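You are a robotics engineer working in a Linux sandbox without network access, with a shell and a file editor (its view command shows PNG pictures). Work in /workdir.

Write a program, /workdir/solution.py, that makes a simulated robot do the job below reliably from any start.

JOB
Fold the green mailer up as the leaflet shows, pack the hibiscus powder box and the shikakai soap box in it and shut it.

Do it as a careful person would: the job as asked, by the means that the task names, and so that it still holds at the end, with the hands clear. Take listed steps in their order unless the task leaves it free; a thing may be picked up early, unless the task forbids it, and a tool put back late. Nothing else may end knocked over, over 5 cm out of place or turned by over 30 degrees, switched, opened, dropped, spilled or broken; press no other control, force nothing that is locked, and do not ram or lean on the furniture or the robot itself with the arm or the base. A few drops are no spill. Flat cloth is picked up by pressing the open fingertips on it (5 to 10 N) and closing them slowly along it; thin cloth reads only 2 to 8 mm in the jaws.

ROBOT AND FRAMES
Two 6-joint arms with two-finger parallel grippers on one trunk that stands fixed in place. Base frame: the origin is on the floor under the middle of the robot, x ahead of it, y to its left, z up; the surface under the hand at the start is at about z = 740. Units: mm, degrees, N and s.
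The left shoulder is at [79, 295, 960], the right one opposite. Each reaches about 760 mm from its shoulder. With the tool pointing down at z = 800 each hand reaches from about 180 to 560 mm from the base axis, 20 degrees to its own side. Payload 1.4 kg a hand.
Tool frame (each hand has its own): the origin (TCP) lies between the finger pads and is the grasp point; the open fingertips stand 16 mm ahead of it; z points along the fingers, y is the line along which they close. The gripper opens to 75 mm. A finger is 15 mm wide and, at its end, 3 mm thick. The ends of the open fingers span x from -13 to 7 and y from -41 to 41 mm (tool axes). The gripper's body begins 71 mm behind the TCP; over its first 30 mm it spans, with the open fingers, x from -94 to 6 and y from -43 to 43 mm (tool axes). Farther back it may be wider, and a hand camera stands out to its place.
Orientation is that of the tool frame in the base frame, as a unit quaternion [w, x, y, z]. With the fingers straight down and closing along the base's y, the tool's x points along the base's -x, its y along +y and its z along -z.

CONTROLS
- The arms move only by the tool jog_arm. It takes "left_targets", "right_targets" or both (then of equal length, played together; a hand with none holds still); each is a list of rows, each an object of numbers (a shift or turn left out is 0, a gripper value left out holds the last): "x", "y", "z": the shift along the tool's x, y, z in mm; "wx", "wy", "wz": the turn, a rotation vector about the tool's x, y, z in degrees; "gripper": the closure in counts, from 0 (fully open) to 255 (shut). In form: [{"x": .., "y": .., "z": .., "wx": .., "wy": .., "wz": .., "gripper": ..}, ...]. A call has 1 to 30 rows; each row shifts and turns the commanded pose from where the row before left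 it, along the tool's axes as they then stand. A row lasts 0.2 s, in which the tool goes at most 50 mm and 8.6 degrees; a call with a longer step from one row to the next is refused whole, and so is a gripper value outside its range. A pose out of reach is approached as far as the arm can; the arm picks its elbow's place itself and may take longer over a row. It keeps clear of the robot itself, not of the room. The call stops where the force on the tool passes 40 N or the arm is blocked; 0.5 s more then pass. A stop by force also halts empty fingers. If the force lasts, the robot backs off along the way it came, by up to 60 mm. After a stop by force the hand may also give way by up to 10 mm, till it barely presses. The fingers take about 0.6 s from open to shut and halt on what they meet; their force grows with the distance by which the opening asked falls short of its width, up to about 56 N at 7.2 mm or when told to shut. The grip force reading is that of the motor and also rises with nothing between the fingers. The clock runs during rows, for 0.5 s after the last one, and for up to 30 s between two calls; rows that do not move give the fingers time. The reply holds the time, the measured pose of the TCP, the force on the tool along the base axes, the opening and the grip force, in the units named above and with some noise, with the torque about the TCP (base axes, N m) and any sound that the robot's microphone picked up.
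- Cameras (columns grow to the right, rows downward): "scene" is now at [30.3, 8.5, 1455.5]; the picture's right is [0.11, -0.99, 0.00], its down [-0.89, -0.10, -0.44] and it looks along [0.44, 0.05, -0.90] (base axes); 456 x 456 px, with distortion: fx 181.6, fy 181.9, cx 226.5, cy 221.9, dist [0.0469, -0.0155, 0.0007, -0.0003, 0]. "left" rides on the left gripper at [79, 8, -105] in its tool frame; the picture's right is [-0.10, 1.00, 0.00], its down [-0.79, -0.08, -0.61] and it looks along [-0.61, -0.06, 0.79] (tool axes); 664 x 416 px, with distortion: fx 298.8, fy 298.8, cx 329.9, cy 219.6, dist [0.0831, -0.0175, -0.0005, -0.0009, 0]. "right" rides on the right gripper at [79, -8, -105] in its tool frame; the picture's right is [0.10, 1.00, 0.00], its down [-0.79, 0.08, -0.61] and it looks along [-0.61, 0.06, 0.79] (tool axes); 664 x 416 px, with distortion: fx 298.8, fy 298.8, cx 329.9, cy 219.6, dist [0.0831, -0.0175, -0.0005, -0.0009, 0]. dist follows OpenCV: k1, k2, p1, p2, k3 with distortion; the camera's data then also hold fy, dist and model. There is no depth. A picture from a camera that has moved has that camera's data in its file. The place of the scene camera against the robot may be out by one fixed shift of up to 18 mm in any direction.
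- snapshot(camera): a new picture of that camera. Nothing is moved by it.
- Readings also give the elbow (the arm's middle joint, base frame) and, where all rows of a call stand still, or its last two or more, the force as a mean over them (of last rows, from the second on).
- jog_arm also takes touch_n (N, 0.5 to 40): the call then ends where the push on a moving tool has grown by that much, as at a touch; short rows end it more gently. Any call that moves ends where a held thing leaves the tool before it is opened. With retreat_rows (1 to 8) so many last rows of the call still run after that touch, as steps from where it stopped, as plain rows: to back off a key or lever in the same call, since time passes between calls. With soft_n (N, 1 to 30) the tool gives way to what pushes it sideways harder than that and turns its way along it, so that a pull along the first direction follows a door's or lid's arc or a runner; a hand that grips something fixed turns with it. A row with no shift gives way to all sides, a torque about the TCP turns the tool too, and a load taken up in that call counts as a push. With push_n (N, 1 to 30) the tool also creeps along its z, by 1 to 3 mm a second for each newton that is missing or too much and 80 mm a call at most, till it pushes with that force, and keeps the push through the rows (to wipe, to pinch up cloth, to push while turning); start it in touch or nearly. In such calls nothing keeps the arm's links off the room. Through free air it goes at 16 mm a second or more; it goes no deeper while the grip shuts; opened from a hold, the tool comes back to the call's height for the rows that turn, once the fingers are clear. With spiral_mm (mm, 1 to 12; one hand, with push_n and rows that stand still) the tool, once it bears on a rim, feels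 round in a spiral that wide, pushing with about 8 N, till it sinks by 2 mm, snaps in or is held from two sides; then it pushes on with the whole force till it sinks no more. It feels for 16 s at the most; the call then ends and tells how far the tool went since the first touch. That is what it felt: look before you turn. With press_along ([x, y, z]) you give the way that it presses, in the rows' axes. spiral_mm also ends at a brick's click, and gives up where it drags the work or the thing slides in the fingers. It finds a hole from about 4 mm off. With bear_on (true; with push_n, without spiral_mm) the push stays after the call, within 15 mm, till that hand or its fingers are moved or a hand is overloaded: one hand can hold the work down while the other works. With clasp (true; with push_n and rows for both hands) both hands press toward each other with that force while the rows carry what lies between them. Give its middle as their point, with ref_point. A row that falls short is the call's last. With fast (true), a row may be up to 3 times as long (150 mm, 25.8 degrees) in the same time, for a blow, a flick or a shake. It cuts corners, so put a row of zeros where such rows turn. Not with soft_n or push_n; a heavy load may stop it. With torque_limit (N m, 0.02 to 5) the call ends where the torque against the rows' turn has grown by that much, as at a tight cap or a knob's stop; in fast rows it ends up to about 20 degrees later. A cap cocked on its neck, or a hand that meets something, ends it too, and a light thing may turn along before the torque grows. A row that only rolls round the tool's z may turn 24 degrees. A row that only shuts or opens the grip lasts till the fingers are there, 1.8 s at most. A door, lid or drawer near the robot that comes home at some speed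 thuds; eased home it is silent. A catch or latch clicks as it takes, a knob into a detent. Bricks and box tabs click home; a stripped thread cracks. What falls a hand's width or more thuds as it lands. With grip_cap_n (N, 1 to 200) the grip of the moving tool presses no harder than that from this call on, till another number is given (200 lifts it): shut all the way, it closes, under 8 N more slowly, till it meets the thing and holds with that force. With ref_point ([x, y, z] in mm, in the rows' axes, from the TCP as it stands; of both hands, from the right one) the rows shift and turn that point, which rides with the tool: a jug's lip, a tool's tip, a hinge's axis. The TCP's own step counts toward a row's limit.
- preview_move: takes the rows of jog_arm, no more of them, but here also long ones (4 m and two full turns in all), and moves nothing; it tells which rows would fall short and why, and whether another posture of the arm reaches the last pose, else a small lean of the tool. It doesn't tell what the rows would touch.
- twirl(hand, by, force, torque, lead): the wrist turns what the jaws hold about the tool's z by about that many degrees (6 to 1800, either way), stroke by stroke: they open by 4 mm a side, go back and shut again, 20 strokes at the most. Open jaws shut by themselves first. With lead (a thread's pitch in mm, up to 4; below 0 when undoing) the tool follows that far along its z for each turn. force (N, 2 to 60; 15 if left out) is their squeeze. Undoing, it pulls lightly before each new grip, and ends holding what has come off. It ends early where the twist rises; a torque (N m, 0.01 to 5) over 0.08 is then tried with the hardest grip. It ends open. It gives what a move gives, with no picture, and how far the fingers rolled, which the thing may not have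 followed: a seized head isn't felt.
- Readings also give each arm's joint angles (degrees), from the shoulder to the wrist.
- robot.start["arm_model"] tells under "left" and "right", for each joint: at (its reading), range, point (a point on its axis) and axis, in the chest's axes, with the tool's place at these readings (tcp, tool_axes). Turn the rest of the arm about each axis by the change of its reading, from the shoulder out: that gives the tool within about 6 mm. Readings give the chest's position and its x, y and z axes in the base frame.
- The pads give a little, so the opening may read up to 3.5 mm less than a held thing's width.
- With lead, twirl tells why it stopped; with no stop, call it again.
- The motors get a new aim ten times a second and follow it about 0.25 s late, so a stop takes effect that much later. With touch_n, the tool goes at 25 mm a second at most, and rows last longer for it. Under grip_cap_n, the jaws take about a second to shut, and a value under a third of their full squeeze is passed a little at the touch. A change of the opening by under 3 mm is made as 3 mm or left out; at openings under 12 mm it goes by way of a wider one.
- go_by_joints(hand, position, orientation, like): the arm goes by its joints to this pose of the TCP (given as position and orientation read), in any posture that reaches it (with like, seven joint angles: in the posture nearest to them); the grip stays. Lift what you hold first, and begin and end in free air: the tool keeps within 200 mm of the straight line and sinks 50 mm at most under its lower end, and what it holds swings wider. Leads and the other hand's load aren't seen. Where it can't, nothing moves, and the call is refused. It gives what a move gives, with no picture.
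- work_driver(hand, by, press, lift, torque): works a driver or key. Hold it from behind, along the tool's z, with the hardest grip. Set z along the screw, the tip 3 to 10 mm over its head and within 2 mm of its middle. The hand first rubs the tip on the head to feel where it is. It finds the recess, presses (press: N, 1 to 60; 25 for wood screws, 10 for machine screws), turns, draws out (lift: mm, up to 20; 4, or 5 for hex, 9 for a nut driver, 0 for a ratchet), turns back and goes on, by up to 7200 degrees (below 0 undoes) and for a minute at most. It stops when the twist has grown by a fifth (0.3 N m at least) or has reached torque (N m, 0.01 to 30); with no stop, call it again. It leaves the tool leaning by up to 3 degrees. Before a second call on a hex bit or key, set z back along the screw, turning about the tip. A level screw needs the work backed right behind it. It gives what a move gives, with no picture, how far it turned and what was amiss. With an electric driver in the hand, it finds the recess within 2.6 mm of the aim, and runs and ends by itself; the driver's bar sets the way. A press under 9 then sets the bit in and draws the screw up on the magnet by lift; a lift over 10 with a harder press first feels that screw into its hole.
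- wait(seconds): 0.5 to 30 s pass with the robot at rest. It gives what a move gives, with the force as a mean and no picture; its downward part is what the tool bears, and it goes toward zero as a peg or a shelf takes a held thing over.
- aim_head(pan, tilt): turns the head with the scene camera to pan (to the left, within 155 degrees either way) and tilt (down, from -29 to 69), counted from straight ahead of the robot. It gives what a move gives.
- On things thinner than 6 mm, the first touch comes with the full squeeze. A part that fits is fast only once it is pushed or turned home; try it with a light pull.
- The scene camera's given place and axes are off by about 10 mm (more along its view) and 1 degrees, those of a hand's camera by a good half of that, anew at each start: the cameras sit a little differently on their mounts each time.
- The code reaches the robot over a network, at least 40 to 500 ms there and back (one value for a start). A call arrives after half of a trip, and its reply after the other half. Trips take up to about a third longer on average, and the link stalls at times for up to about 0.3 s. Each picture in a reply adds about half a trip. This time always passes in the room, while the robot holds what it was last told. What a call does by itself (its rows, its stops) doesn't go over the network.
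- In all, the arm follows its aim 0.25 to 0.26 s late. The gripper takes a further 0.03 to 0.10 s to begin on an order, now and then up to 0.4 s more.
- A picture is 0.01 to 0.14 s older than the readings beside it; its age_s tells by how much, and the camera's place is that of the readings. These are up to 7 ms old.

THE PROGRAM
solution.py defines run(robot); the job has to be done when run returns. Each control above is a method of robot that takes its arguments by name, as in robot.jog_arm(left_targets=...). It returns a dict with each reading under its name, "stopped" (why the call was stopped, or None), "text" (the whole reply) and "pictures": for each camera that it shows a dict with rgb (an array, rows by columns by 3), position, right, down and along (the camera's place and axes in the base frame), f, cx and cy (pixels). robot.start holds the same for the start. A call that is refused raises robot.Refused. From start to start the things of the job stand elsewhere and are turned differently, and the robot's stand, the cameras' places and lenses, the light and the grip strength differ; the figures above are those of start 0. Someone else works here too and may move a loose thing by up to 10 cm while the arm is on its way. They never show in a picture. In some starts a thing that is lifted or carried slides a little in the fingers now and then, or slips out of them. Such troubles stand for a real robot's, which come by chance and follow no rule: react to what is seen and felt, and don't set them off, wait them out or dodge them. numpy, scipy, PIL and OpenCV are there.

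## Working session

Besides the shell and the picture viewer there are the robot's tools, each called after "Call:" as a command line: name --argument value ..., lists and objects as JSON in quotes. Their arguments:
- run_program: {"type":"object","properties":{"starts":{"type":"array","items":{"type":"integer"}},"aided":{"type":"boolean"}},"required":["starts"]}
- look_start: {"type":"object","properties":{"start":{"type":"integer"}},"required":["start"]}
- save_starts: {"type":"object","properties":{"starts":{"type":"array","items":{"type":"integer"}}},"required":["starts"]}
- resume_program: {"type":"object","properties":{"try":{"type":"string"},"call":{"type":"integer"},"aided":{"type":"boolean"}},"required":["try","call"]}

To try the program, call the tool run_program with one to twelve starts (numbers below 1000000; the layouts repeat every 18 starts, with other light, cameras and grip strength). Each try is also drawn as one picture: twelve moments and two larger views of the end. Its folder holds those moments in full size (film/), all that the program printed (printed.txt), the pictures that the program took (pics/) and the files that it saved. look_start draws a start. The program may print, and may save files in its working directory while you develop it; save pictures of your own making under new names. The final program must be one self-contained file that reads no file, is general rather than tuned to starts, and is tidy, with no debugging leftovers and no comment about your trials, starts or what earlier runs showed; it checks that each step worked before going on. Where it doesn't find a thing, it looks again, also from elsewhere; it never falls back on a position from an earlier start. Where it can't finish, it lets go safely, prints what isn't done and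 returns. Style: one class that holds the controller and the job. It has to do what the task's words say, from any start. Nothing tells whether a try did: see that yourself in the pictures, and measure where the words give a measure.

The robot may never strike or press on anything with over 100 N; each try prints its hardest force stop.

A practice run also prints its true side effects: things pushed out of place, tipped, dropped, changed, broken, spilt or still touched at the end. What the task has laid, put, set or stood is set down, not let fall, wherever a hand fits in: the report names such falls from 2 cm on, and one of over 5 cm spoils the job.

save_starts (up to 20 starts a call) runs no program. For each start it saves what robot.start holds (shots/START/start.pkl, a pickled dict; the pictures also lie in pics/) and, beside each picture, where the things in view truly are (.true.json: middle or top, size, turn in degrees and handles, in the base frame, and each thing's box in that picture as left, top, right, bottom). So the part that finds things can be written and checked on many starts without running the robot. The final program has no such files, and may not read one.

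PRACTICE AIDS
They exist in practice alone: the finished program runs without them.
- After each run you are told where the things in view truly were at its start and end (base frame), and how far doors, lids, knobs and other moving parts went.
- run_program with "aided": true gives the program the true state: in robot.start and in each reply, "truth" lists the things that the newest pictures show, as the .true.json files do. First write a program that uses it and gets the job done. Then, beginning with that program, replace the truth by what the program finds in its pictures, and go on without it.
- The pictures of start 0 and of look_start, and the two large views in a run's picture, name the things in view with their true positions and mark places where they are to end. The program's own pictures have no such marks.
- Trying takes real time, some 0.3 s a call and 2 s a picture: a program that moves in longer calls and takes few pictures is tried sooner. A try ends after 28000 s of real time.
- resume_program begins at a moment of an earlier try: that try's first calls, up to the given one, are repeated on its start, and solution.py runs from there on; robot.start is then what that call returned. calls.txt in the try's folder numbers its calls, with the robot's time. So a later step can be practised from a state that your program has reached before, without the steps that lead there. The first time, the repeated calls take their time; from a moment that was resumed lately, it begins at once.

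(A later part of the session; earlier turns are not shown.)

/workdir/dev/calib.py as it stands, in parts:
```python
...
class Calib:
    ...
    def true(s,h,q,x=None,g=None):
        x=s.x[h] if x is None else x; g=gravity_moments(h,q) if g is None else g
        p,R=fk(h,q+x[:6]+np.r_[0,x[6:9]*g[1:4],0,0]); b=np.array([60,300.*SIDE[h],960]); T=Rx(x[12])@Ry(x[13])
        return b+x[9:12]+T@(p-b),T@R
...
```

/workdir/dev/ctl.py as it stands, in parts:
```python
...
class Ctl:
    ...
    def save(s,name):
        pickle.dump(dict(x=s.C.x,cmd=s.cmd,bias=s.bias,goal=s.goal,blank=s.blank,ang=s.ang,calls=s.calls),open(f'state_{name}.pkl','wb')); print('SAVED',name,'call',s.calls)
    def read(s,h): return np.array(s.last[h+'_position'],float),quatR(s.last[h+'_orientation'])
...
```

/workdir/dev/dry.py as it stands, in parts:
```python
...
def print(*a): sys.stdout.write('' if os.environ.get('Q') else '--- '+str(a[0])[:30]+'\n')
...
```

Call:
run_program --starts '[0,1,2,3,5,8,11,15]' --aided true

```text
start 0: the program ran to its end; ended at 37 s after 6 calls; force stops 0; side effects: none; picture: runs/076_start0/film.png
truly, at the start (base frame, mm): green mailer middle [368.0, -146.0, 741.0], turned -59.0 degrees; hibiscus powder box middle [463.0, 191.0, 749.0], turned -136.0 degrees; green mailer inside top [371.0, -144.0, 743.0], turned -59.0 degrees; shikakai soap box middle [361.0, 300.0, 749.0], turned -36.0 degrees; green mailer left outer wall middle [304.0, -38.0, 741.0], turned to -0.0 degrees (shut 90.0, open 0.0); green mailer left front ear middle [235.0, -91.0, 741.0], turned to -0.0 degrees (shut 90.0, open 0.0); green mailer left wall top middle [286.0, -8.0, 741.0], turned to 0.0 degrees (shut 90.0, open 0.0); green mailer left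 back ear middle [384.0, -3.0, 741.0], turned to 0.0 degrees (shut 90.0, open 0.0); green mailer front wall middle [292.0, -190.0, 741.0], turned to 0.0 degrees (shut 90.0, open 0.0); green mailer left inner wall middle [269.0, 22.0, 741.0], turned to 0.0 degrees (shut 90.0, open 0.0); green mailer back wall middle [444.0, -101.0, 741.0], turned to -0.0 degrees (shut 90.0, open 0.0); green mailer left lid wing middle [465.0, 34.0, 741.0], turned to 0.0 degrees (shut 90.0, open 0.0); green mailer right outer wall middle [431.0, -253.0, 741.0], turned to -0.0 degrees (shut 90.0, open 0.0); green mailer lid middle [518.0, -57.0, 741.0], turned to -0.0 degrees (shut 90.0, open 0.0); green mailer right front ear middle [352.0, -289.0, 741.0], turned to -0.0 degrees (shut 90.0, open 0.0); green mailer right back ear middle [501.0, -201.0, 741.0], turned to 0.0 degrees (shut 90.0, open 0.0)
truly, at the end (base frame, mm): green mailer middle [368.0, -146.0, 741.0], turned -59.0 degrees; hibiscus powder box middle [463.0, 191.0, 749.0], turned -136.0 degrees; green mailer inside top [371.0, -144.0, 743.0], turned -59.0 degrees; shikakai soap box middle [361.0, 300.0, 749.0], turned -36.0 degrees; green mailer right front ear middle [352.0, -289.0, 741.0], turned to -0.0 degrees (shut 90.0, open 0.0); green mailer front wall middle [292.0, -190.0, 741.0], turned to 0.0 degrees (shut 90.0, open 0.0); green mailer left front ear middle [235.0, -91.0, 741.0], turned to -0.0 degrees (shut 90.0, open 0.0); green mailer right outer wall middle [431.0, -253.0, 741.0], turned to -0.0 degrees (shut 90.0, open 0.0); green mailer right wall top middle [449.0, -283.0, 741.0], turned to 0.0 degrees (shut 90.0, open 0.0); green mailer right inner wall middle [466.0, -313.0, 741.0], turned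 to 0.0 degrees (shut 90.0, open 0.0); green mailer left outer wall middle [304.0, -38.0, 741.0], turned to -0.0 degrees (shut 90.0, open 0.0); green mailer left inner wall middle [269.0, 22.0, 741.0], turned to 0.0 degrees (shut 90.0, open 0.0); green mailer right back ear middle [501.0, -201.0, 741.0], turned to 0.0 degrees (shut 90.0, open 0.0); green mailer back wall middle [444.0, -101.0, 741.0], turned to -0.0 degrees (shut 90.0, open 0.0); green mailer left wall top middle [286.0, -8.0, 741.0], turned to 0.0 degrees (shut 90.0, open 0.0); folded uniform shorts middle [328.0, -617.0, 763.0], turned -90.0 degrees
truly, parts that move: green mailer left outer wall turns from 90 (shut) to 0 (open) degrees: -0 at the start, -0 to -0 on the way, -0 at the end; green mailer left front ear turns from 90 (shut) to 0 (open) degrees: -0 at the start, -0 to -0 on the way, -0 at the end; green mailer left wall top turns from 90 (shut) to 0 (open) degrees: 0 at the start, 0 to 0 on the way, 0 at the end; green mailer left back ear turns from 90 (shut) to 0 (open) degrees: 0 at the start, 0 to 0 on the way, 0 at the end; green mailer front wall turns from 90 (shut) to 0 (open) degrees: 0 at the start, 0 to 0 on the way, 0 at the end; green mailer left inner wall turns from 90 (shut) to 0 (open) degrees: 0 at the start, 0 to 0 on the way, 0 at the end; green mailer back wall turns from 90 (shut) to 0 (open) degrees: -0 at the start, -0 to -0 on the way, -0 at the end; green mailer left lid wing turns from 90 (shut) to 0 (open) degrees: 0 at the start, 0 to 0 on the way, 0 at the end
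[  1.37045102 -13.34940324 109.49348382  83.85591942  90.
   1.37045102] 4.144080575060087
[  1.37045102 -13.34940324 109.49348382  83.85591942  90.
   1.37045102] 4.144080575060087
None 1798133995.828769
1798134004.648341

start 1: the program ran to its end; ended at 36 s after 6 calls; force stops 0; side effects: none; picture: runs/076_start1/film.png
truly, at the start (base frame, mm): green mailer middle [467.0, -44.0, 741.0], turned -109.0 degrees; hibiscus powder box middle [455.0, 336.0, 749.0], turned -143.0 degrees; green mailer inside top [471.0, -45.0, 743.0], turned -109.0 degrees; shikakai soap box middle [368.0, 225.0, 749.0], turned -47.0 degrees; green mailer right front ear middle [347.0, -124.0, 741.0], turned to -0.0 degrees (shut 90.0, open 0.0); green mailer front wall middle [384.0, -15.0, 741.0], turned to 0.0 degrees (shut 90.0, open 0.0); green mailer right outer wall middle [426.0, -162.0, 741.0], turned to -0.0 degrees (shut 90.0, open 0.0); green mailer right wall top middle [414.0, -195.0, 741.0], turned to 0.0 degrees (shut 90.0, open 0.0); green mailer left front ear middle [423.0, 93.0, 741.0], turned to -0.0 degrees (shut 90.0, open 0.0); green mailer right inner wall middle [403.0, -227.0, 741.0], turned to 0.0 degrees (shut 90.0, open 0.0); green mailer right back ear middle [511.0, -181.0, 741.0], turned to 0.0 degrees (shut 90.0, open 0.0); green mailer left inner wall middle [531.0, 139.0, 741.0], turned to 0.0 degrees (shut 90.0, open 0.0); green mailer left wall top middle [520.0, 107.0, 741.0], turned to 0.0 degrees (shut 90.0, open 0.0); green mailer left outer wall middle [508.0, 74.0, 741.0], turned to -0.0 degrees (shut 90.0, open 0.0); green mailer back wall middle [550.0, -73.0, 741.0], turned to -0.0 degrees (shut 90.0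, open 0.0); green mailer right lid wing middle [598.0, -201.0, 741.0], turned to 0.0 degrees (shut 90.0, open 0.0)
truly, at the end (base frame, mm): green mailer middle [467.0, -44.0, 741.0], turned -109.0 degrees; hibiscus powder box middle [455.0, 336.0, 749.0], turned -143.0 degrees; green mailer inside top [471.0, -45.0, 743.0], turned -109.0 degrees; shikakai soap box middle [368.0, 225.0, 749.0], turned -47.0 degrees; green mailer right inner wall middle [403.0, -227.0, 741.0], turned to 0.0 degrees (shut 90.0, open 0.0); green mailer right front ear middle [347.0, -124.0, 741.0], turned to -0.0 degrees (shut 90.0, open 0.0); green mailer right wall top middle [414.0, -195.0, 741.0], turned to 0.0 degrees (shut 90.0, open 0.0); green mailer right outer wall middle [426.0, -162.0, 741.0], turned to -0.0 degrees (shut 90.0, open 0.0); green mailer left front ear middle [423.0, 93.0, 741.0], turned to -0.0 degrees (shut 90.0, open 0.0); green mailer right back ear middle [511.0, -181.0, 741.0], turned to 0.0 degrees (shut 90.0, open 0.0); folded uniform shorts middle [428.0, -567.0, 763.0], turned -90.0 degrees; folded uniform shorts middle [416.0, -576.0, 747.0], turned -91.0 degrees; green mailer front wall middle [384.0, -15.0, 741.0], turned to 0.0 degrees (shut 90.0, open 0.0); green mailer left inner wall middle [531.0, 139.0, 741.0], turned to 0.0 degrees (shut 90.0, open 0.0); green mailer left wall top middle [520.0, 107.0, 741.0], turned to 0.0 degrees (shut 90.0, open 0.0); green mailer left outer wall middle [508.0, 74.0, 741.0], turned to -0.0 degrees (shut 90.0, open 0.0)
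truly, parts that move: green mailer right front ear turns from 90 (shut) to 0 (open) degrees: -0 at the start, -0 to -0 on the way, -0 at the end; green mailer front wall turns from 90 (shut) to 0 (open) degrees: 0 at the start, 0 to 0 on the way, 0 at the end; green mailer right outer wall turns from 90 (shut) to 0 (open) degrees: -0 at the start, -0 to -0 on the way, -0 at the end; green mailer right wall top turns from 90 (shut) to 0 (open) degrees: 0 at the start, 0 to 0 on the way, 0 at the end; green mailer left front ear turns from 90 (shut) to 0 (open) degrees: -0 at the start, -0 to -0 on the way, -0 at the end; green mailer right inner wall turns from 90 (shut) to 0 (open) degrees: 0 at the start, 0 to 0 on the way, 0 at the end; green mailer right back ear turns from 90 (shut) to 0 (open) degrees: 0 at the start, 0 to 0 on the way, 0 at the end; green mailer left inner wall turns from 90 (shut) to 0 (open) degrees: 0 at the start, 0 to 0 on the way, 0 at the end
[  1.37045102 -13.34940324 109.49348382  83.85591942  90.
   1.37045102] 4.144080575060087
[  1.37045102 -13.34940324 109.49348382  83.85591942  90.
   1.37045102] 4.144080575060087
None 1798134006.0819547
1798134014.3631184

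start 2: the program ran to its end; ended at 37 s after 6 calls; force stops 0; side effects: none; picture: runs/076_start2/film.png
truly, at the start (base frame, mm): green mailer middle [307.0, -15.0, 741.0], turned -108.0 degrees; hibiscus powder box middle [332.0, 310.0, 749.0], turned -19.0 degrees; green mailer inside top [311.0, -16.0, 743.0], turned -108.0 degrees; shikakai soap box middle [278.0, 211.0, 749.0], turned -140.0 degrees; green mailer front wall middle [224.0, 12.0, 741.0], turned to 0.0 degrees (shut 90.0, open 0.0); green mailer right outer wall middle [269.0, -134.0, 741.0], turned to -0.0 degrees (shut 90.0, open 0.0); green mailer right front ear middle [190.0, -97.0, 741.0], turned to -0.0 degrees (shut 90.0, open 0.0); green mailer left inner wall middle [367.0, 170.0, 741.0], turned to 0.0 degrees (shut 90.0, open 0.0); green mailer back wall middle [391.0, -42.0, 741.0], turned to -0.0 degrees (shut 90.0, open 0.0); green mailer right wall top middle [258.0, -167.0, 741.0], turned to 0.0 degrees (shut 90.0, open 0.0); green mailer right back ear middle [355.0, -151.0, 741.0], turned to 0.0 degrees (shut 90.0, open 0.0); green mailer left wall top middle [356.0, 138.0, 741.0], turned to 0.0 degrees (shut 90.0, open 0.0); green mailer right inner wall middle [248.0, -199.0, 741.0], turned to 0.0 degrees (shut 90.0, open 0.0); green mailer left front ear middle [260.0, 121.0, 741.0], turned to -0.0 degrees (shut 90.0, open 0.0); green mailer left outer wall middle [346.0, 104.0, 741.0], turned to -0.0 degrees (shut 90.0, open 0.0); green mailer left back ear middle [425.0, 68.0, 741.0], turned to 0.0 degrees (shut 90.0, open 0.0)
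truly, at the end (base frame, mm): green mailer middle [307.0, -15.0, 741.0], turned -108.0 degrees; hibiscus powder box middle [332.0, 310.0, 749.0], turned -19.0 degrees; green mailer inside top [311.0, -16.0, 743.0], turned -108.0 degrees; shikakai soap box middle [278.0, 211.0, 749.0], turned -140.0 degrees; green mailer right inner wall middle [248.0, -199.0, 741.0], turned to 0.0 degrees (shut 90.0, open 0.0); green mailer right wall top middle [258.0, -167.0, 741.0], turned to 0.0 degrees (shut 90.0, open 0.0); green mailer right outer wall middle [269.0, -134.0, 741.0], turned to -0.0 degrees (shut 90.0, open 0.0); green mailer left front ear middle [260.0, 121.0, 741.0], turned to -0.0 degrees (shut 90.0, open 0.0); green mailer left inner wall middle [367.0, 170.0, 741.0], turned to 0.0 degrees (shut 90.0, open 0.0); green mailer right back ear middle [355.0, -151.0, 741.0], turned to 0.0 degrees (shut 90.0, open 0.0); green mailer right front ear middle [190.0, -97.0, 741.0], turned to -0.0 degrees (shut 90.0, open 0.0); green mailer left wall top middle [356.0, 138.0, 741.0], turned to 0.0 degrees (shut 90.0, open 0.0); green mailer left outer wall middle [346.0, 104.0, 741.0], turned to -0.0 degrees (shut 90.0, open 0.0); green mailer right lid wing middle [441.0, -168.0, 741.0], turned to 0.0 degrees (shut 90.0, open 0.0); green mailer front wall middle [224.0, 12.0, 741.0], turned to 0.0 degrees (shut 90.0, open 0.0); green mailer left back ear middle [425.0, 68.0, 741.0], turned to 0.0 degrees (shut 90.0, open 0.0)
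truly, parts that move: green mailer front wall turns from 90 (shut) to 0 (open) degrees: 0 at the start, 0 to 0 on the way, 0 at the end; green mailer right outer wall turns from 90 (shut) to 0 (open) degrees: -0 at the start, -0 to -0 on the way, -0 at the end; green mailer right front ear turns from 90 (shut) to 0 (open) degrees: -0 at the start, -0 to -0 on the way, -0 at the end; green mailer left inner wall turns from 90 (shut) to 0 (open) degrees: 0 at the start, 0 to 0 on the way, 0 at the end; green mailer back wall turns from 90 (shut) to 0 (open) degrees: -0 at the start, -0 to -0 on the way, -0 at the end; green mailer right wall top turns from 90 (shut) to 0 (open) degrees: 0 at the start, 0 to 0 on the way, 0 at the end; green mailer right back ear turns from 90 (shut) to 0 (open) degrees: 0 at the start, 0 to 0 on the way, 0 at the end; green mailer left wall top turns from 90 (shut) to 0 (open) degrees: 0 at the start, 0 to 0 on the way, 0 at the end
[  1.37045102 -13.34940324 109.49348382  83.85591942  90.
   1.37045102] 4.144080575060087
[  1.37045102 -13.34940324 109.49348382  83.85591942  90.
   1.37045102] 4.144080575060087
None 1798134006.1085734
1798134014.5180602

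start 3: the program ran to its end; ended at 35 s after 6 calls; force stops 0; side effects: none; picture: runs/076_start3/film.png
truly, at the start (base frame, mm): green mailer middle [320.0, -160.0, 741.0], turned -121.0 degrees; hibiscus powder box middle [612.0, -16.0, 749.0], turned -25.0 degrees; green mailer inside top [324.0, -162.0, 743.0], turned -121.0 degrees; shikakai soap box middle [559.0, 166.0, 749.0], turned 109.0 degrees; green mailer front wall middle [245.0, -115.0, 741.0], turned to 0.0 degrees (shut 90.0, open 0.0); green mailer back wall middle [396.0, -205.0, 741.0], turned to -0.0 degrees (shut 90.0, open 0.0); green mailer right outer wall middle [256.0, -268.0, 741.0], turned to -0.0 degrees (shut 90.0, open 0.0); green mailer right front ear middle [187.0, -215.0, 741.0], turned to -0.0 degrees (shut 90.0, open 0.0); green mailer left outer wall middle [384.0, -53.0, 741.0], turned to -0.0 degrees (shut 90.0, open 0.0); green mailer right back ear middle [336.0, -303.0, 741.0], turned to 0.0 degrees (shut 90.0, open 0.0); green mailer left front ear middle [305.0, -17.0, 741.0], turned to -0.0 degrees (shut 90.0, open 0.0); green mailer right wall top middle [238.0, -298.0, 741.0], turned to 0.0 degrees (shut 90.0, open 0.0); green mailer left back ear middle [453.0, -106.0, 741.0], turned to 0.0 degrees (shut 90.0, open 0.0); green mailer left wall top middle [402.0, -23.0, 741.0], turned to 0.0 degrees (shut 90.0, open 0.0); green mailer right inner wall middle [221.0, -327.0, 741.0], turned to 0.0 degrees (shut 90.0, open 0.0); green mailer lid middle [470.0, -250.0, 741.0], turned to -0.0 degrees (shut 90.0, open 0.0)
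truly, at the end (base frame, mm): green mailer middle [320.0, -160.0, 741.0], turned -121.0 degrees; hibiscus powder box middle [612.0, -16.0, 749.0], turned -25.0 degrees; green mailer inside top [324.0, -162.0, 743.0], turned -121.0 degrees; shikakai soap box middle [559.0, 166.0, 749.0], turned 109.0 degrees; green mailer right wall top middle [238.0, -298.0, 741.0], turned to 0.0 degrees (shut 90.0, open 0.0); green mailer right inner wall middle [221.0, -327.0, 741.0], turned to 0.0 degrees (shut 90.0, open 0.0); green mailer right outer wall middle [256.0, -268.0, 741.0], turned to -0.0 degrees (shut 90.0, open 0.0); green mailer right front ear middle [187.0, -215.0, 741.0], turned to -0.0 degrees (shut 90.0, open 0.0); green mailer right back ear middle [336.0, -303.0, 741.0], turned to 0.0 degrees (shut 90.0, open 0.0); green mailer front wall middle [245.0, -115.0, 741.0], turned to 0.0 degrees (shut 90.0, open 0.0); green mailer back wall middle [396.0, -205.0, 741.0], turned to -0.0 degrees (shut 90.0, open 0.0); green mailer right lid wing middle [416.0, -340.0, 741.0], turned to 0.0 degrees (shut 90.0, open 0.0); green mailer lid middle [470.0, -250.0, 741.0], turned to -0.0 degrees (shut 90.0, open 0.0); green mailer left outer wall middle [384.0, -53.0, 741.0], turned to -0.0 degrees (shut 90.0, open 0.0); green mailer left front ear middle [305.0, -17.0, 741.0], turned to -0.0 degrees (shut 90.0, open 0.0); folded uniform shorts middle [-28.0, -492.0, 763.0], turned -135.0 degrees
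truly, parts that move: green mailer front wall turns from 90 (shut) to 0 (open) degrees: 0 at the start, 0 to 0 on the way, 0 at the end; green mailer back wall turns from 90 (shut) to 0 (open) degrees: -0 at the start, -0 to -0 on the way, -0 at the end; green mailer right outer wall turns from 90 (shut) to 0 (open) degrees: -0 at the start, -0 to -0 on the way, -0 at the end; green mailer right front ear turns from 90 (shut) to 0 (open) degrees: -0 at the start, -0 to -0 on the way, -0 at the end; green mailer left outer wall turns from 90 (shut) to 0 (open) degrees: -0 at the start, -0 to -0 on the way, -0 at the end; green mailer right back ear turns from 90 (shut) to 0 (open) degrees: 0 at the start, 0 to 0 on the way, 0 at the end; green mailer left front ear turns from 90 (shut) to 0 (open) degrees: -0 at the start, -0 to -0 on the way, -0 at the end; green mailer right wall top turns from 90 (shut) to 0 (open) degrees: 0 at the start, 0 to 0 on the way, 0 at the end
[  1.37045102 -13.34940324 109.49348382  83.85591942  90.
   1.37045102] 4.144080575060087
[  1.37045102 -13.34940324 109.49348382  83.85591942  90.
   1.37045102] 4.144080575060087
None 1798133995.6785526
1798134004.1033235

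start 5: the program ran to its end; ended at 35 s after 6 calls; force stops 0; side effects: none; picture: runs/076_start5/film.png
truly, at the start (base frame, mm): green mailer middle [382.0, -173.0, 741.0], turned 140.0 degrees; hibiscus powder box middle [564.0, 13.0, 749.0], turned 111.0 degrees; green mailer inside top [379.0, -177.0, 743.0], turned 140.0 degrees; shikakai soap box middle [405.0, 106.0, 749.0], turned -162.0 degrees; green mailer right inner wall middle [233.0, -49.0, 741.0], turned to 0.0 degrees (shut 90.0, open 0.0); green mailer back wall middle [325.0, -241.0, 741.0], turned to -0.0 degrees (shut 90.0, open 0.0); green mailer right front ear middle [349.0, -33.0, 741.0], turned to -0.0 degrees (shut 90.0, open 0.0); green mailer right wall top middle [259.0, -71.0, 741.0], turned to 0.0 degrees (shut 90.0, open 0.0); green mailer lid middle [270.0, -307.0, 741.0], turned to -0.0 degrees (shut 90.0, open 0.0); green mailer right outer wall middle [286.0, -93.0, 741.0], turned to -0.0 degrees (shut 90.0, open 0.0); green mailer right back ear middle [238.0, -166.0, 741.0], turned to 0.0 degrees (shut 90.0, open 0.0); green mailer left back ear middle [415.0, -314.0, 741.0], turned to 0.0 degrees (shut 90.0, open 0.0); green mailer right lid wing middle [189.0, -240.0, 741.0], turned to 0.0 degrees (shut 90.0, open 0.0); green mailer left lid wing middle [351.0, -375.0, 741.0], turned to 0.0 degrees (shut 90.0, open 0.0); green mailer left outer wall middle [478.0, -254.0, 741.0], turned to -0.0 degrees (shut 90.0, open 0.0); green mailer tuck flap middle [217.0, -371.0, 741.0], turned to -0.0 degrees (shut 90.0, open 0.0)
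truly, at the end (base frame, mm): green mailer middle [382.0, -173.0, 741.0], turned 140.0 degrees; hibiscus powder box middle [564.0, 13.0, 749.0], turned 111.0 degrees; green mailer inside top [379.0, -177.0, 743.0], turned 140.0 degrees; shikakai soap box middle [405.0, 106.0, 749.0], turned -162.0 degrees; green mailer lid middle [270.0, -307.0, 741.0], turned to -0.0 degrees (shut 90.0, open 0.0); green mailer right lid wing middle [189.0, -240.0, 741.0], turned to 0.0 degrees (shut 90.0, open 0.0); green mailer tuck flap middle [217.0, -371.0, 741.0], turned to -0.0 degrees (shut 90.0, open 0.0); green mailer back wall middle [325.0, -241.0, 741.0], turned to -0.0 degrees (shut 90.0, open 0.0); green mailer right back ear middle [238.0, -166.0, 741.0], turned to 0.0 degrees (shut 90.0, open 0.0); green mailer left lid wing middle [351.0, -375.0, 741.0], turned to 0.0 degrees (shut 90.0, open 0.0); green mailer left back ear middle [415.0, -314.0, 741.0], turned to 0.0 degrees (shut 90.0, open 0.0); green mailer right outer wall middle [286.0, -93.0, 741.0], turned to -0.0 degrees (shut 90.0, open 0.0); green mailer right wall top middle [259.0, -71.0, 741.0], turned to 0.0 degrees (shut 90.0, open 0.0); green mailer right inner wall middle [233.0, -49.0, 741.0], turned to 0.0 degrees (shut 90.0, open 0.0); green mailer left outer wall middle [478.0, -254.0, 741.0], turned to -0.0 degrees (shut 90.0, open 0.0); green mailer left wall top middle [505.0, -276.0, 741.0], turned to 0.0 degrees (shut 90.0, open 0.0)
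truly, parts that move: green mailer right inner wall turns from 90 (shut) to 0 (open) degrees: 0 at the start, 0 to 0 on the way, 0 at the end; green mailer back wall turns from 90 (shut) to 0 (open) degrees: -0 at the start, -0 to -0 on the way, -0 at the end; green mailer right front ear turns from 90 (shut) to 0 (open) degrees: -0 at the start, -0 to -0 on the way, -0 at the end; green mailer right wall top turns from 90 (shut) to 0 (open) degrees: 0 at the start, 0 to 0 on the way, 0 at the end; green mailer lid turns from 90 (shut) to 0 (open) degrees: -0 at the start, -0 to -0 on the way, -0 at the end; green mailer right outer wall turns from 90 (shut) to 0 (open) degrees: -0 at the start, -0 to -0 on the way, -0 at the end; green mailer right back ear turns from 90 (shut) to 0 (open) degrees: 0 at the start, 0 to 0 on the way, 0 at the end; green mailer left back ear turns from 90 (shut) to 0 (open) degrees: 0 at the start, 0 to 0 on the way, 0 at the end
[  1.37045102 -13.34940324 109.49348382  83.85591942  90.
   1.37045102] 4.144080575060087
[  1.37045102 -13.34940324 109.49348382  83.85591942  90.
   1.37045102] 4.144080575060087
None 1798133995.605981
1798134003.8303294

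start 8: the program ran to its end; ended at 35 s after 6 calls; force stops 0; side effects: none; picture: runs/076_start8/film.png
truly, at the start (base frame, mm): green mailer middle [321.0, -131.0, 741.0], turned -169.0 degrees; hibiscus powder box middle [611.0, 100.0, 749.0], turned -8.0 degrees; green mailer inside top [321.0, -135.0, 743.0], turned -169.0 degrees; shikakai soap box middle [449.0, 91.0, 749.0], turned -59.0 degrees; green mailer back wall middle [337.0, -218.0, 741.0], turned to -0.0 degrees (shut 90.0, open 0.0); green mailer lid middle [354.0, -302.0, 741.0], turned to -0.0 degrees (shut 90.0, open 0.0); green mailer right back ear middle [224.0, -238.0, 741.0], turned to 0.0 degrees (shut 90.0, open 0.0); green mailer left back ear middle [450.0, -194.0, 741.0], turned to 0.0 degrees (shut 90.0, open 0.0); green mailer right lid wing middle [251.0, -323.0, 741.0], turned to 0.0 degrees (shut 90.0, open 0.0); green mailer front wall middle [304.0, -45.0, 741.0], turned to 0.0 degrees (shut 90.0, open 0.0); green mailer left lid wing middle [457.0, -282.0, 741.0], turned to 0.0 degrees (shut 90.0, open 0.0); green mailer right outer wall middle [198.0, -155.0, 741.0], turned to -0.0 degrees (shut 90.0, open 0.0); green mailer left front ear middle [417.0, -24.0, 741.0], turned to -0.0 degrees (shut 90.0, open 0.0); green mailer left outer wall middle [443.0, -107.0, 741.0], turned to -0.0 degrees (shut 90.0, open 0.0); green mailer tuck flap middle [370.0, -383.0, 741.0], turned to -0.0 degrees (shut 90.0, open 0.0); green mailer left wall top middle [477.0, -100.0, 741.0], turned to 0.0 degrees (shut 90.0, open 0.0)
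truly, at the end (base frame, mm): green mailer middle [321.0, -131.0, 741.0], turned -169.0 degrees; hibiscus powder box middle [611.0, 100.0, 749.0], turned -8.0 degrees; green mailer inside top [321.0, -135.0, 743.0], turned -169.0 degrees; shikakai soap box middle [449.0, 91.0, 749.0], turned -59.0 degrees; green mailer right lid wing middle [251.0, -323.0, 741.0], turned to 0.0 degrees (shut 90.0, open 0.0); green mailer right back ear middle [224.0, -238.0, 741.0], turned to 0.0 degrees (shut 90.0, open 0.0); green mailer lid middle [354.0, -302.0, 741.0], turned to -0.0 degrees (shut 90.0, open 0.0); green mailer back wall middle [337.0, -218.0, 741.0], turned to -0.0 degrees (shut 90.0, open 0.0); green mailer right outer wall middle [198.0, -155.0, 741.0], turned to -0.0 degrees (shut 90.0, open 0.0); green mailer tuck flap middle [370.0, -383.0, 741.0], turned to -0.0 degrees (shut 90.0, open 0.0); green mailer right front ear middle [191.0, -68.0, 741.0], turned to -0.0 degrees (shut 90.0, open 0.0); green mailer left lid wing middle [457.0, -282.0, 741.0], turned to 0.0 degrees (shut 90.0, open 0.0); green mailer left back ear middle [450.0, -194.0, 741.0], turned to 0.0 degrees (shut 90.0, open 0.0); green mailer front wall middle [304.0, -45.0, 741.0], turned to 0.0 degrees (shut 90.0, open 0.0); green mailer left outer wall middle [443.0, -107.0, 741.0], turned to -0.0 degrees (shut 90.0, open 0.0); mailer leaflet middle [540.0, -481.0, 873.0], turned -131.0 degrees
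truly, parts that move: green mailer back wall turns from 90 (shut) to 0 (open) degrees: -0 at the start, -0 to -0 on the way, -0 at the end; green mailer lid turns from 90 (shut) to 0 (open) degrees: -0 at the start, -0 to -0 on the way, -0 at the end; green mailer right back ear turns from 90 (shut) to 0 (open) degrees: 0 at the start, 0 to 0 on the way, 0 at the end; green mailer left back ear turns from 90 (shut) to 0 (open) degrees: 0 at the start, 0 to 0 on the way, 0 at the end; green mailer right lid wing turns from 90 (shut) to 0 (open) degrees: 0 at the start, 0 to 0 on the way, 0 at the end; green mailer front wall turns from 90 (shut) to 0 (open) degrees: 0 at the start, 0 to 0 on the way, 0 at the end; green mailer left lid wing turns from 90 (shut) to 0 (open) degrees: 0 at the start, 0 to 0 on the way, 0 at the end; green mailer right outer wall turns from 90 (shut) to 0 (open) degrees: -0 at the start, -0 to -0 on the way, -0 at the end
[  1.37045102 -13.34940324 109.49348382  83.85591942  90.
   1.37045102] 4.144080575060087
[  1.37045102 -13.34940324 109.49348382  83.85591942  90.
   1.37045102] 4.144080575060087
None 1798133995.5543563
1798134004.343226

start 11: the program ran to its end; ended at 37 s after 6 calls; force stops 0; side effects: none; picture: runs/076_start11/film.png
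truly, at the start (base frame, mm): green mailer middle [461.0, -266.0, 741.0], turned 95.0 degrees; hibiscus powder box middle [598.0, 135.0, 749.0], turned -169.0 degrees; green mailer inside top [457.0, -267.0, 743.0], turned 95.0 degrees; shikakai soap box middle [588.0, -36.0, 749.0], turned -136.0 degrees; green mailer lid middle [287.0, -281.0, 741.0], turned to -0.0 degrees (shut 90.0, open 0.0); green mailer back wall middle [373.0, -274.0, 741.0], turned to -0.0 degrees (shut 90.0, open 0.0); green mailer right lid wing middle [278.0, -176.0, 741.0], turned to 0.0 degrees (shut 90.0, open 0.0); green mailer right back ear middle [365.0, -159.0, 741.0], turned to 0.0 degrees (shut 90.0, open 0.0); green mailer tuck flap middle [204.0, -287.0, 741.0], turned to 0.0 degrees (shut 90.0, open 0.0); green mailer left lid wing middle [295.0, -386.0, 741.0], turned to 0.0 degrees (shut 90.0, open 0.0); green mailer left back ear middle [384.0, -388.0, 741.0], turned to 0.0 degrees (shut 90.0, open 0.0); green mailer right outer wall middle [450.0, -142.0, 741.0], turned to -0.0 degrees (shut 90.0, open 0.0); green mailer right wall top middle [448.0, -107.0, 741.0], turned to 0.0 degrees (shut 90.0, open 0.0); green mailer right inner wall middle [445.0, -73.0, 741.0], turned to 0.0 degrees (shut 90.0, open 0.0); green mailer left outer wall middle [471.0, -391.0, 741.0], turned to -0.0 degrees (shut 90.0, open 0.0); green mailer front wall middle [548.0, -259.0, 741.0], turned to 0.0 degrees (shut 90.0, open 0.0)
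truly, at the end (base frame, mm): green mailer middle [461.0, -266.0, 741.0], turned 95.0 degrees; hibiscus powder box middle [598.0, 135.0, 749.0], turned -169.0 degrees; green mailer inside top [457.0, -267.0, 743.0], turned 95.0 degrees; shikakai soap box middle [588.0, -36.0, 749.0], turned -136.0 degrees; green mailer tuck flap middle [204.0, -287.0, 741.0], turned to 0.0 degrees (shut 90.0, open 0.0); green mailer lid middle [287.0, -281.0, 741.0], turned to -0.0 degrees (shut 90.0, open 0.0); green mailer left lid wing middle [295.0, -386.0, 741.0], turned to 0.0 degrees (shut 90.0, open 0.0); green mailer right lid wing middle [278.0, -176.0, 741.0], turned to 0.0 degrees (shut 90.0, open 0.0); green mailer back wall middle [373.0, -274.0, 741.0], turned to -0.0 degrees (shut 90.0, open 0.0); green mailer left back ear middle [384.0, -388.0, 741.0], turned to 0.0 degrees (shut 90.0, open 0.0); green mailer right back ear middle [365.0, -159.0, 741.0], turned to 0.0 degrees (shut 90.0, open 0.0); folded uniform shorts middle [43.0, -492.0, 763.0], turned -135.0 degrees; green mailer left outer wall middle [471.0, -391.0, 741.0], turned to -0.0 degrees (shut 90.0, open 0.0); green mailer right outer wall middle [450.0, -142.0, 741.0], turned to -0.0 degrees (shut 90.0, open 0.0); green mailer left wall top middle [474.0, -426.0, 741.0], turned to 0.0 degrees (shut 90.0, open 0.0); green mailer right wall top middle [448.0, -107.0, 741.0], turned to 0.0 degrees (shut 90.0, open 0.0)
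truly, parts that move: green mailer lid turns from 90 (shut) to 0 (open) degrees: -0 at the start, -0 to -0 on the way, -0 at the end; green mailer back wall turns from 90 (shut) to 0 (open) degrees: -0 at the start, -0 to -0 on the way, -0 at the end; green mailer right lid wing turns from 90 (shut) to 0 (open) degrees: 0 at the start, 0 to 0 on the way, 0 at the end; green mailer right back ear turns from 90 (shut) to 0 (open) degrees: 0 at the start, 0 to 0 on the way, 0 at the end; green mailer tuck flap turns from 90 (shut) to 0 (open) degrees: 0 at the start, 0 to 0 on the way, 0 at the end; green mailer left lid wing turns from 90 (shut) to 0 (open) degrees: 0 at the start, 0 to 0 on the way, 0 at the end; green mailer left back ear turns from 90 (shut) to 0 (open) degrees: 0 at the start, 0 to 0 on the way, 0 at the end; green mailer right outer wall turns from 90 (shut) to 0 (open) degrees: -0 at the start, -0 to -0 on the way, -0 at the end
[  1.37045102 -13.34940324 109.49348382  83.85591942  90.
   1.37045102] 4.144080575060087
[  1.37045102 -13.34940324 109.49348382  83.85591942  90.
   1.37045102] 4.144080575060087
None 1798134006.288823
1798134014.4043658

start 15: the program ran to its end; ended at 35 s after 6 calls; force stops 0; side effects: none; picture: runs/076_start15/film.png
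truly, at the start (base frame, mm): green mailer middle [303.0, -90.0, 741.0], turned -149.0 degrees; hibiscus powder box middle [582.0, 21.0, 749.0], turned 86.0 degrees; green mailer inside top [305.0, -93.0, 743.0], turned -149.0 degrees; shikakai soap box middle [508.0, 120.0, 749.0], turned 151.0 degrees; green mailer back wall middle [349.0, -165.0, 741.0], turned to -0.0 degrees (shut 90.0, open 0.0); green mailer lid middle [394.0, -239.0, 741.0], turned to -0.0 degrees (shut 90.0, open 0.0); green mailer right back ear middle [250.0, -224.0, 741.0], turned to 0.0 degrees (shut 90.0, open 0.0); green mailer right lid wing middle [305.0, -294.0, 741.0], turned to 0.0 degrees (shut 90.0, open 0.0); green mailer left back ear middle [447.0, -104.0, 741.0], turned to 0.0 degrees (shut 90.0, open 0.0); green mailer left lid wing middle [484.0, -184.0, 741.0], turned to 0.0 degrees (shut 90.0, open 0.0); green mailer tuck flap middle [437.0, -309.0, 741.0], turned to -0.0 degrees (shut 90.0, open 0.0); green mailer right outer wall middle [197.0, -155.0, 741.0], turned to -0.0 degrees (shut 90.0, open 0.0); green mailer left outer wall middle [410.0, -25.0, 741.0], turned to -0.0 degrees (shut 90.0, open 0.0); green mailer front wall middle [258.0, -15.0, 741.0], turned to 0.0 degrees (shut 90.0, open 0.0); green mailer left wall top middle [440.0, -6.0, 741.0], turned to 0.0 degrees (shut 90.0, open 0.0); green mailer left front ear middle [356.0, 44.0, 741.0], turned to -0.0 degrees (shut 90.0, open 0.0)
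truly, at the end (base frame, mm): green mailer middle [303.0, -90.0, 741.0], turned -149.0 degrees; hibiscus powder box middle [582.0, 21.0, 749.0], turned 86.0 degrees; green mailer inside top [305.0, -93.0, 743.0], turned -149.0 degrees; shikakai soap box middle [508.0, 120.0, 749.0], turned 151.0 degrees; green mailer right back ear middle [250.0, -224.0, 741.0], turned to 0.0 degrees (shut 90.0, open 0.0); green mailer right lid wing middle [305.0, -294.0, 741.0], turned to 0.0 degrees (shut 90.0, open 0.0); green mailer right wall top middle [167.0, -173.0, 741.0], turned to 0.0 degrees (shut 90.0, open 0.0); green mailer right inner wall middle [138.0, -191.0, 741.0], turned to 0.0 degrees (shut 90.0, open 0.0); green mailer right outer wall middle [197.0, -155.0, 741.0], turned to -0.0 degrees (shut 90.0, open 0.0); green mailer lid middle [394.0, -239.0, 741.0], turned to -0.0 degrees (shut 90.0, open 0.0); green mailer back wall middle [349.0, -165.0, 741.0], turned to -0.0 degrees (shut 90.0, open 0.0); green mailer tuck flap middle [437.0, -309.0, 741.0], turned to -0.0 degrees (shut 90.0, open 0.0); green mailer right front ear middle [160.0, -76.0, 741.0], turned to -0.0 degrees (shut 90.0, open 0.0); green mailer front wall middle [258.0, -15.0, 741.0], turned to 0.0 degrees (shut 90.0, open 0.0); green mailer left lid wing middle [484.0, -184.0, 741.0], turned to 0.0 degrees (shut 90.0, open 0.0); green mailer left front ear middle [356.0, 44.0, 741.0], turned to -0.0 degrees (shut 90.0, open 0.0)
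truly, parts that move: green mailer back wall turns from 90 (shut) to 0 (open) degrees: -0 at the start, -0 to -0 on the way, -0 at the end; green mailer lid turns from 90 (shut) to 0 (open) degrees: -0 at the start, -0 to -0 on the way, -0 at the end; green mailer right back ear turns from 90 (shut) to 0 (open) degrees: 0 at the start, 0 to 0 on the way, 0 at the end; green mailer right lid wing turns from 90 (shut) to 0 (open) degrees: 0 at the start, 0 to 0 on the way, 0 at the end; green mailer left back ear turns from 90 (shut) to 0 (open) degrees: 0 at the start, 0 to 0 on the way, 0 at the end; green mailer left lid wing turns from 90 (shut) to 0 (open) degrees: 0 at the start, 0 to 0 on the way, 0 at the end; green mailer tuck flap turns from 90 (shut) to 0 (open) degrees: -0 at the start, -0 to -0 on the way, -0 at the end; green mailer right outer wall turns from 90 (shut) to 0 (open) degrees: -0 at the start, -0 to -0 on the way, -0 at the end
[  1.37045102 -13.34940324 109.49348382  83.85591942  90.
   1.37045102] 4.144080575060087
[  1.37045102 -13.34940324 109.49348382  83.85591942  90.
   1.37045102] 4.144080575060087
None 1798134006.316165
1798134014.1247427
```

```bash
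cd /workdir; for d in runs/076*; do echo $d $(tail -2 $d/printed.txt); done
```

```text
runs/076_start0 None 1798133995.828769 1798134004.648341
runs/076_start1 None 1798134006.0819547 1798134014.3631184
runs/076_start11 None 1798134006.288823 1798134014.4043658
runs/076_start15 None 1798134006.316165 1798134014.1247427
runs/076_start2 None 1798134006.1085734 1798134014.5180602
runs/076_start3 None 1798133995.6785526 1798134004.1033235
runs/076_start5 None 1798133995.605981 1798134003.8303294
runs/076_start8 None 1798133995.5543563 1798134004.343226
```

```bash
cd /workdir; python3 - <<'E'
import pickle,numpy as np
from PIL import Image
ims=[pickle.load(open(f'runs/076_start{i}/log.pkl','rb'))[1]['pictures']['scene']['rgb'] for i in (0,1,2,3,5,8,11,15)]
Image.fromarray(np.vstack([np.hstack(ims[:4]),np.hstack(ims[4:])])).save('pics/a.png')
E
```

```text
(no output)
```

View /workdir/pics/a.png

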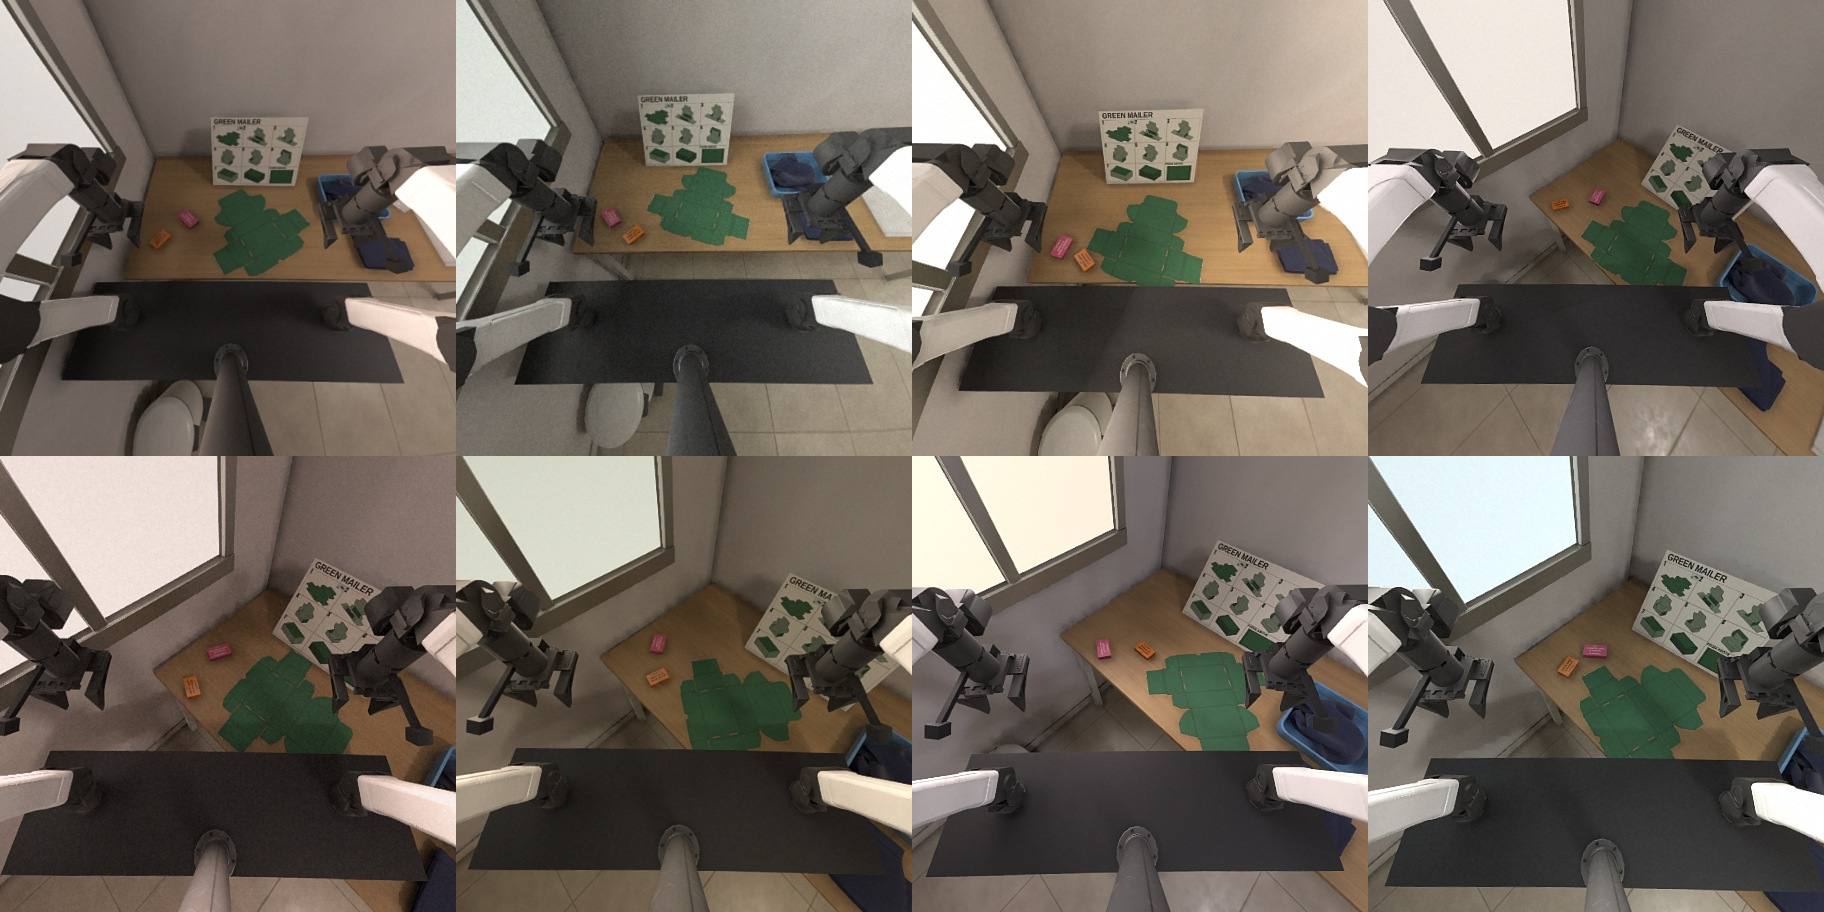

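```bash
cd /workdir; cat > dev/v3.py <<'E'
import pickle,json
exec(open('/workdir/src/a_geometry.py').read())
from PIL import Image
g={}
for f in ('lib0','kin','model','vis0'): exec(open(f'/workdir/dev/{f}.py').read(),g)
tiles=[]
for i in range(18):
    s=pickle.load(open(f'/workdir/shots/{i}/start.pkl','rb')); out=f'{i:2d} '
    for c in ('scene','left','right'):
        p=s['pictures'][c]; im=cv2.GaussianBlur(p['rgb'].astype('f4'),(0,0),1)+4; u=np.log(im[...,0]/im[...,1]); v=np.log(im[...,1]/im[...,2])
        m=(u>.12)&(u<.65)&(v>.3)&(v<.85)&(im.sum(-1)>150); u0,v0=np.median(u[m]),np.median(v[m]); m&=(abs(u-u0)<.1)&(abs(v-v0)<.14); u0,v0=np.median(u[m]),np.median(v[m])
        k=(u<u0-.55)&(v>v0-.35); out+=f'| {u0:.2f} {v0:.2f} sd {u[m].std():.2f} {v[m].std():.2f} g '+(f'{np.median(u[k])-u0:.2f} {np.median(v[k])-v0:.2f} ' if k.sum()>200 else ' --- ')
    if i%2==0: print(out)
    import glob
    for c in ('scene','left'):
        T=json.load(open(glob.glob(f'/workdir/shots/{i}/pics/*{c}.true.json')[0])); T=T['things'] if isinstance(T,dict) and 'things' in T else T
        for nm in ('hibiscus','shikakai'):
            t=[t for t in T if t['name'].startswith(nm)]
            if t:
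                P=g['project'](s['pictures'][c],np.array(t[0]['centre'],float)); r=24 if c=='scene' else 70
                tiles.append(cv2.resize(cv2.getRectSubPix(s['pictures'][c]['rgb'],(2*r,2*r),tuple(map(float,P))),(130,130),interpolation=cv2.INTER_CUBIC))
            else: tiles.append(np.zeros((130,130,3),'u1'))
Image.fromarray(np.vstack([np.hstack(tiles[k:k+12]) for k in range(0,72,12)])).save('/workdir/pics/a.png')
E
python3 dev/v3.py
```

```text
 0 | 0.27 0.35 sd 0.02 0.02 g -0.64 -0.02 | 0.21 0.33 sd 0.02 0.02 g -0.63 -0.02 | 0.23 0.34 sd 0.02 0.02 g -0.63 -0.02 
 2 | 0.25 0.38 sd 0.02 0.02 g -0.62 -0.02 | 0.23 0.38 sd 0.02 0.02 g -0.64 -0.02 | 0.23 0.38 sd 0.02 0.02 g -0.63 -0.02 
 4 | 0.27 0.36 sd 0.02 0.02 g -0.63 -0.00 | 0.23 0.33 sd 0.02 0.02 g -0.63 -0.02 | 0.24 0.35 sd 0.01 0.02 g -0.61 -0.00 
 6 | 0.21 0.32 sd 0.01 0.01 g -0.65 -0.06 | 0.20 0.32 sd 0.02 0.01 g -0.64 -0.05 | 0.22 0.31 sd 0.02 0.01 g -0.65 -0.06 
 8 | 0.27 0.43 sd 0.02 0.04 g -0.65 -0.01 | 0.30 0.41 sd 0.02 0.02 g -0.62 -0.03 | 0.22 0.37 sd 0.02 0.02 g -0.62 -0.02 
10 | 0.27 0.34 sd 0.02 0.02 g -0.63 -0.01 | 0.24 0.32 sd 0.02 0.01 g -0.63 -0.03 | 0.20 0.31 sd 0.02 0.01 g -0.64 -0.04 
12 | 0.24 0.34 sd 0.01 0.02 g -0.64 -0.02 | 0.19 0.33 sd 0.02 0.01 g -0.63 -0.03 | 0.19 0.34 sd 0.01 0.02 g -0.63 -0.01 
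14 | 0.26 0.32 sd 0.02 0.02 g -0.65 -0.01 | 0.23 0.31 sd 0.02 0.01 g -0.65 -0.04 | 0.22 0.31 sd 0.02 0.01 g -0.64 -0.04 
16 | 0.20 0.32 sd 0.01 0.01 g -0.65 -0.03 | 0.19 0.35 sd 0.01 0.02 g -0.63 -0.02 | 0.18 0.35 sd 0.01 0.02 g -0.63 -0.02 
```

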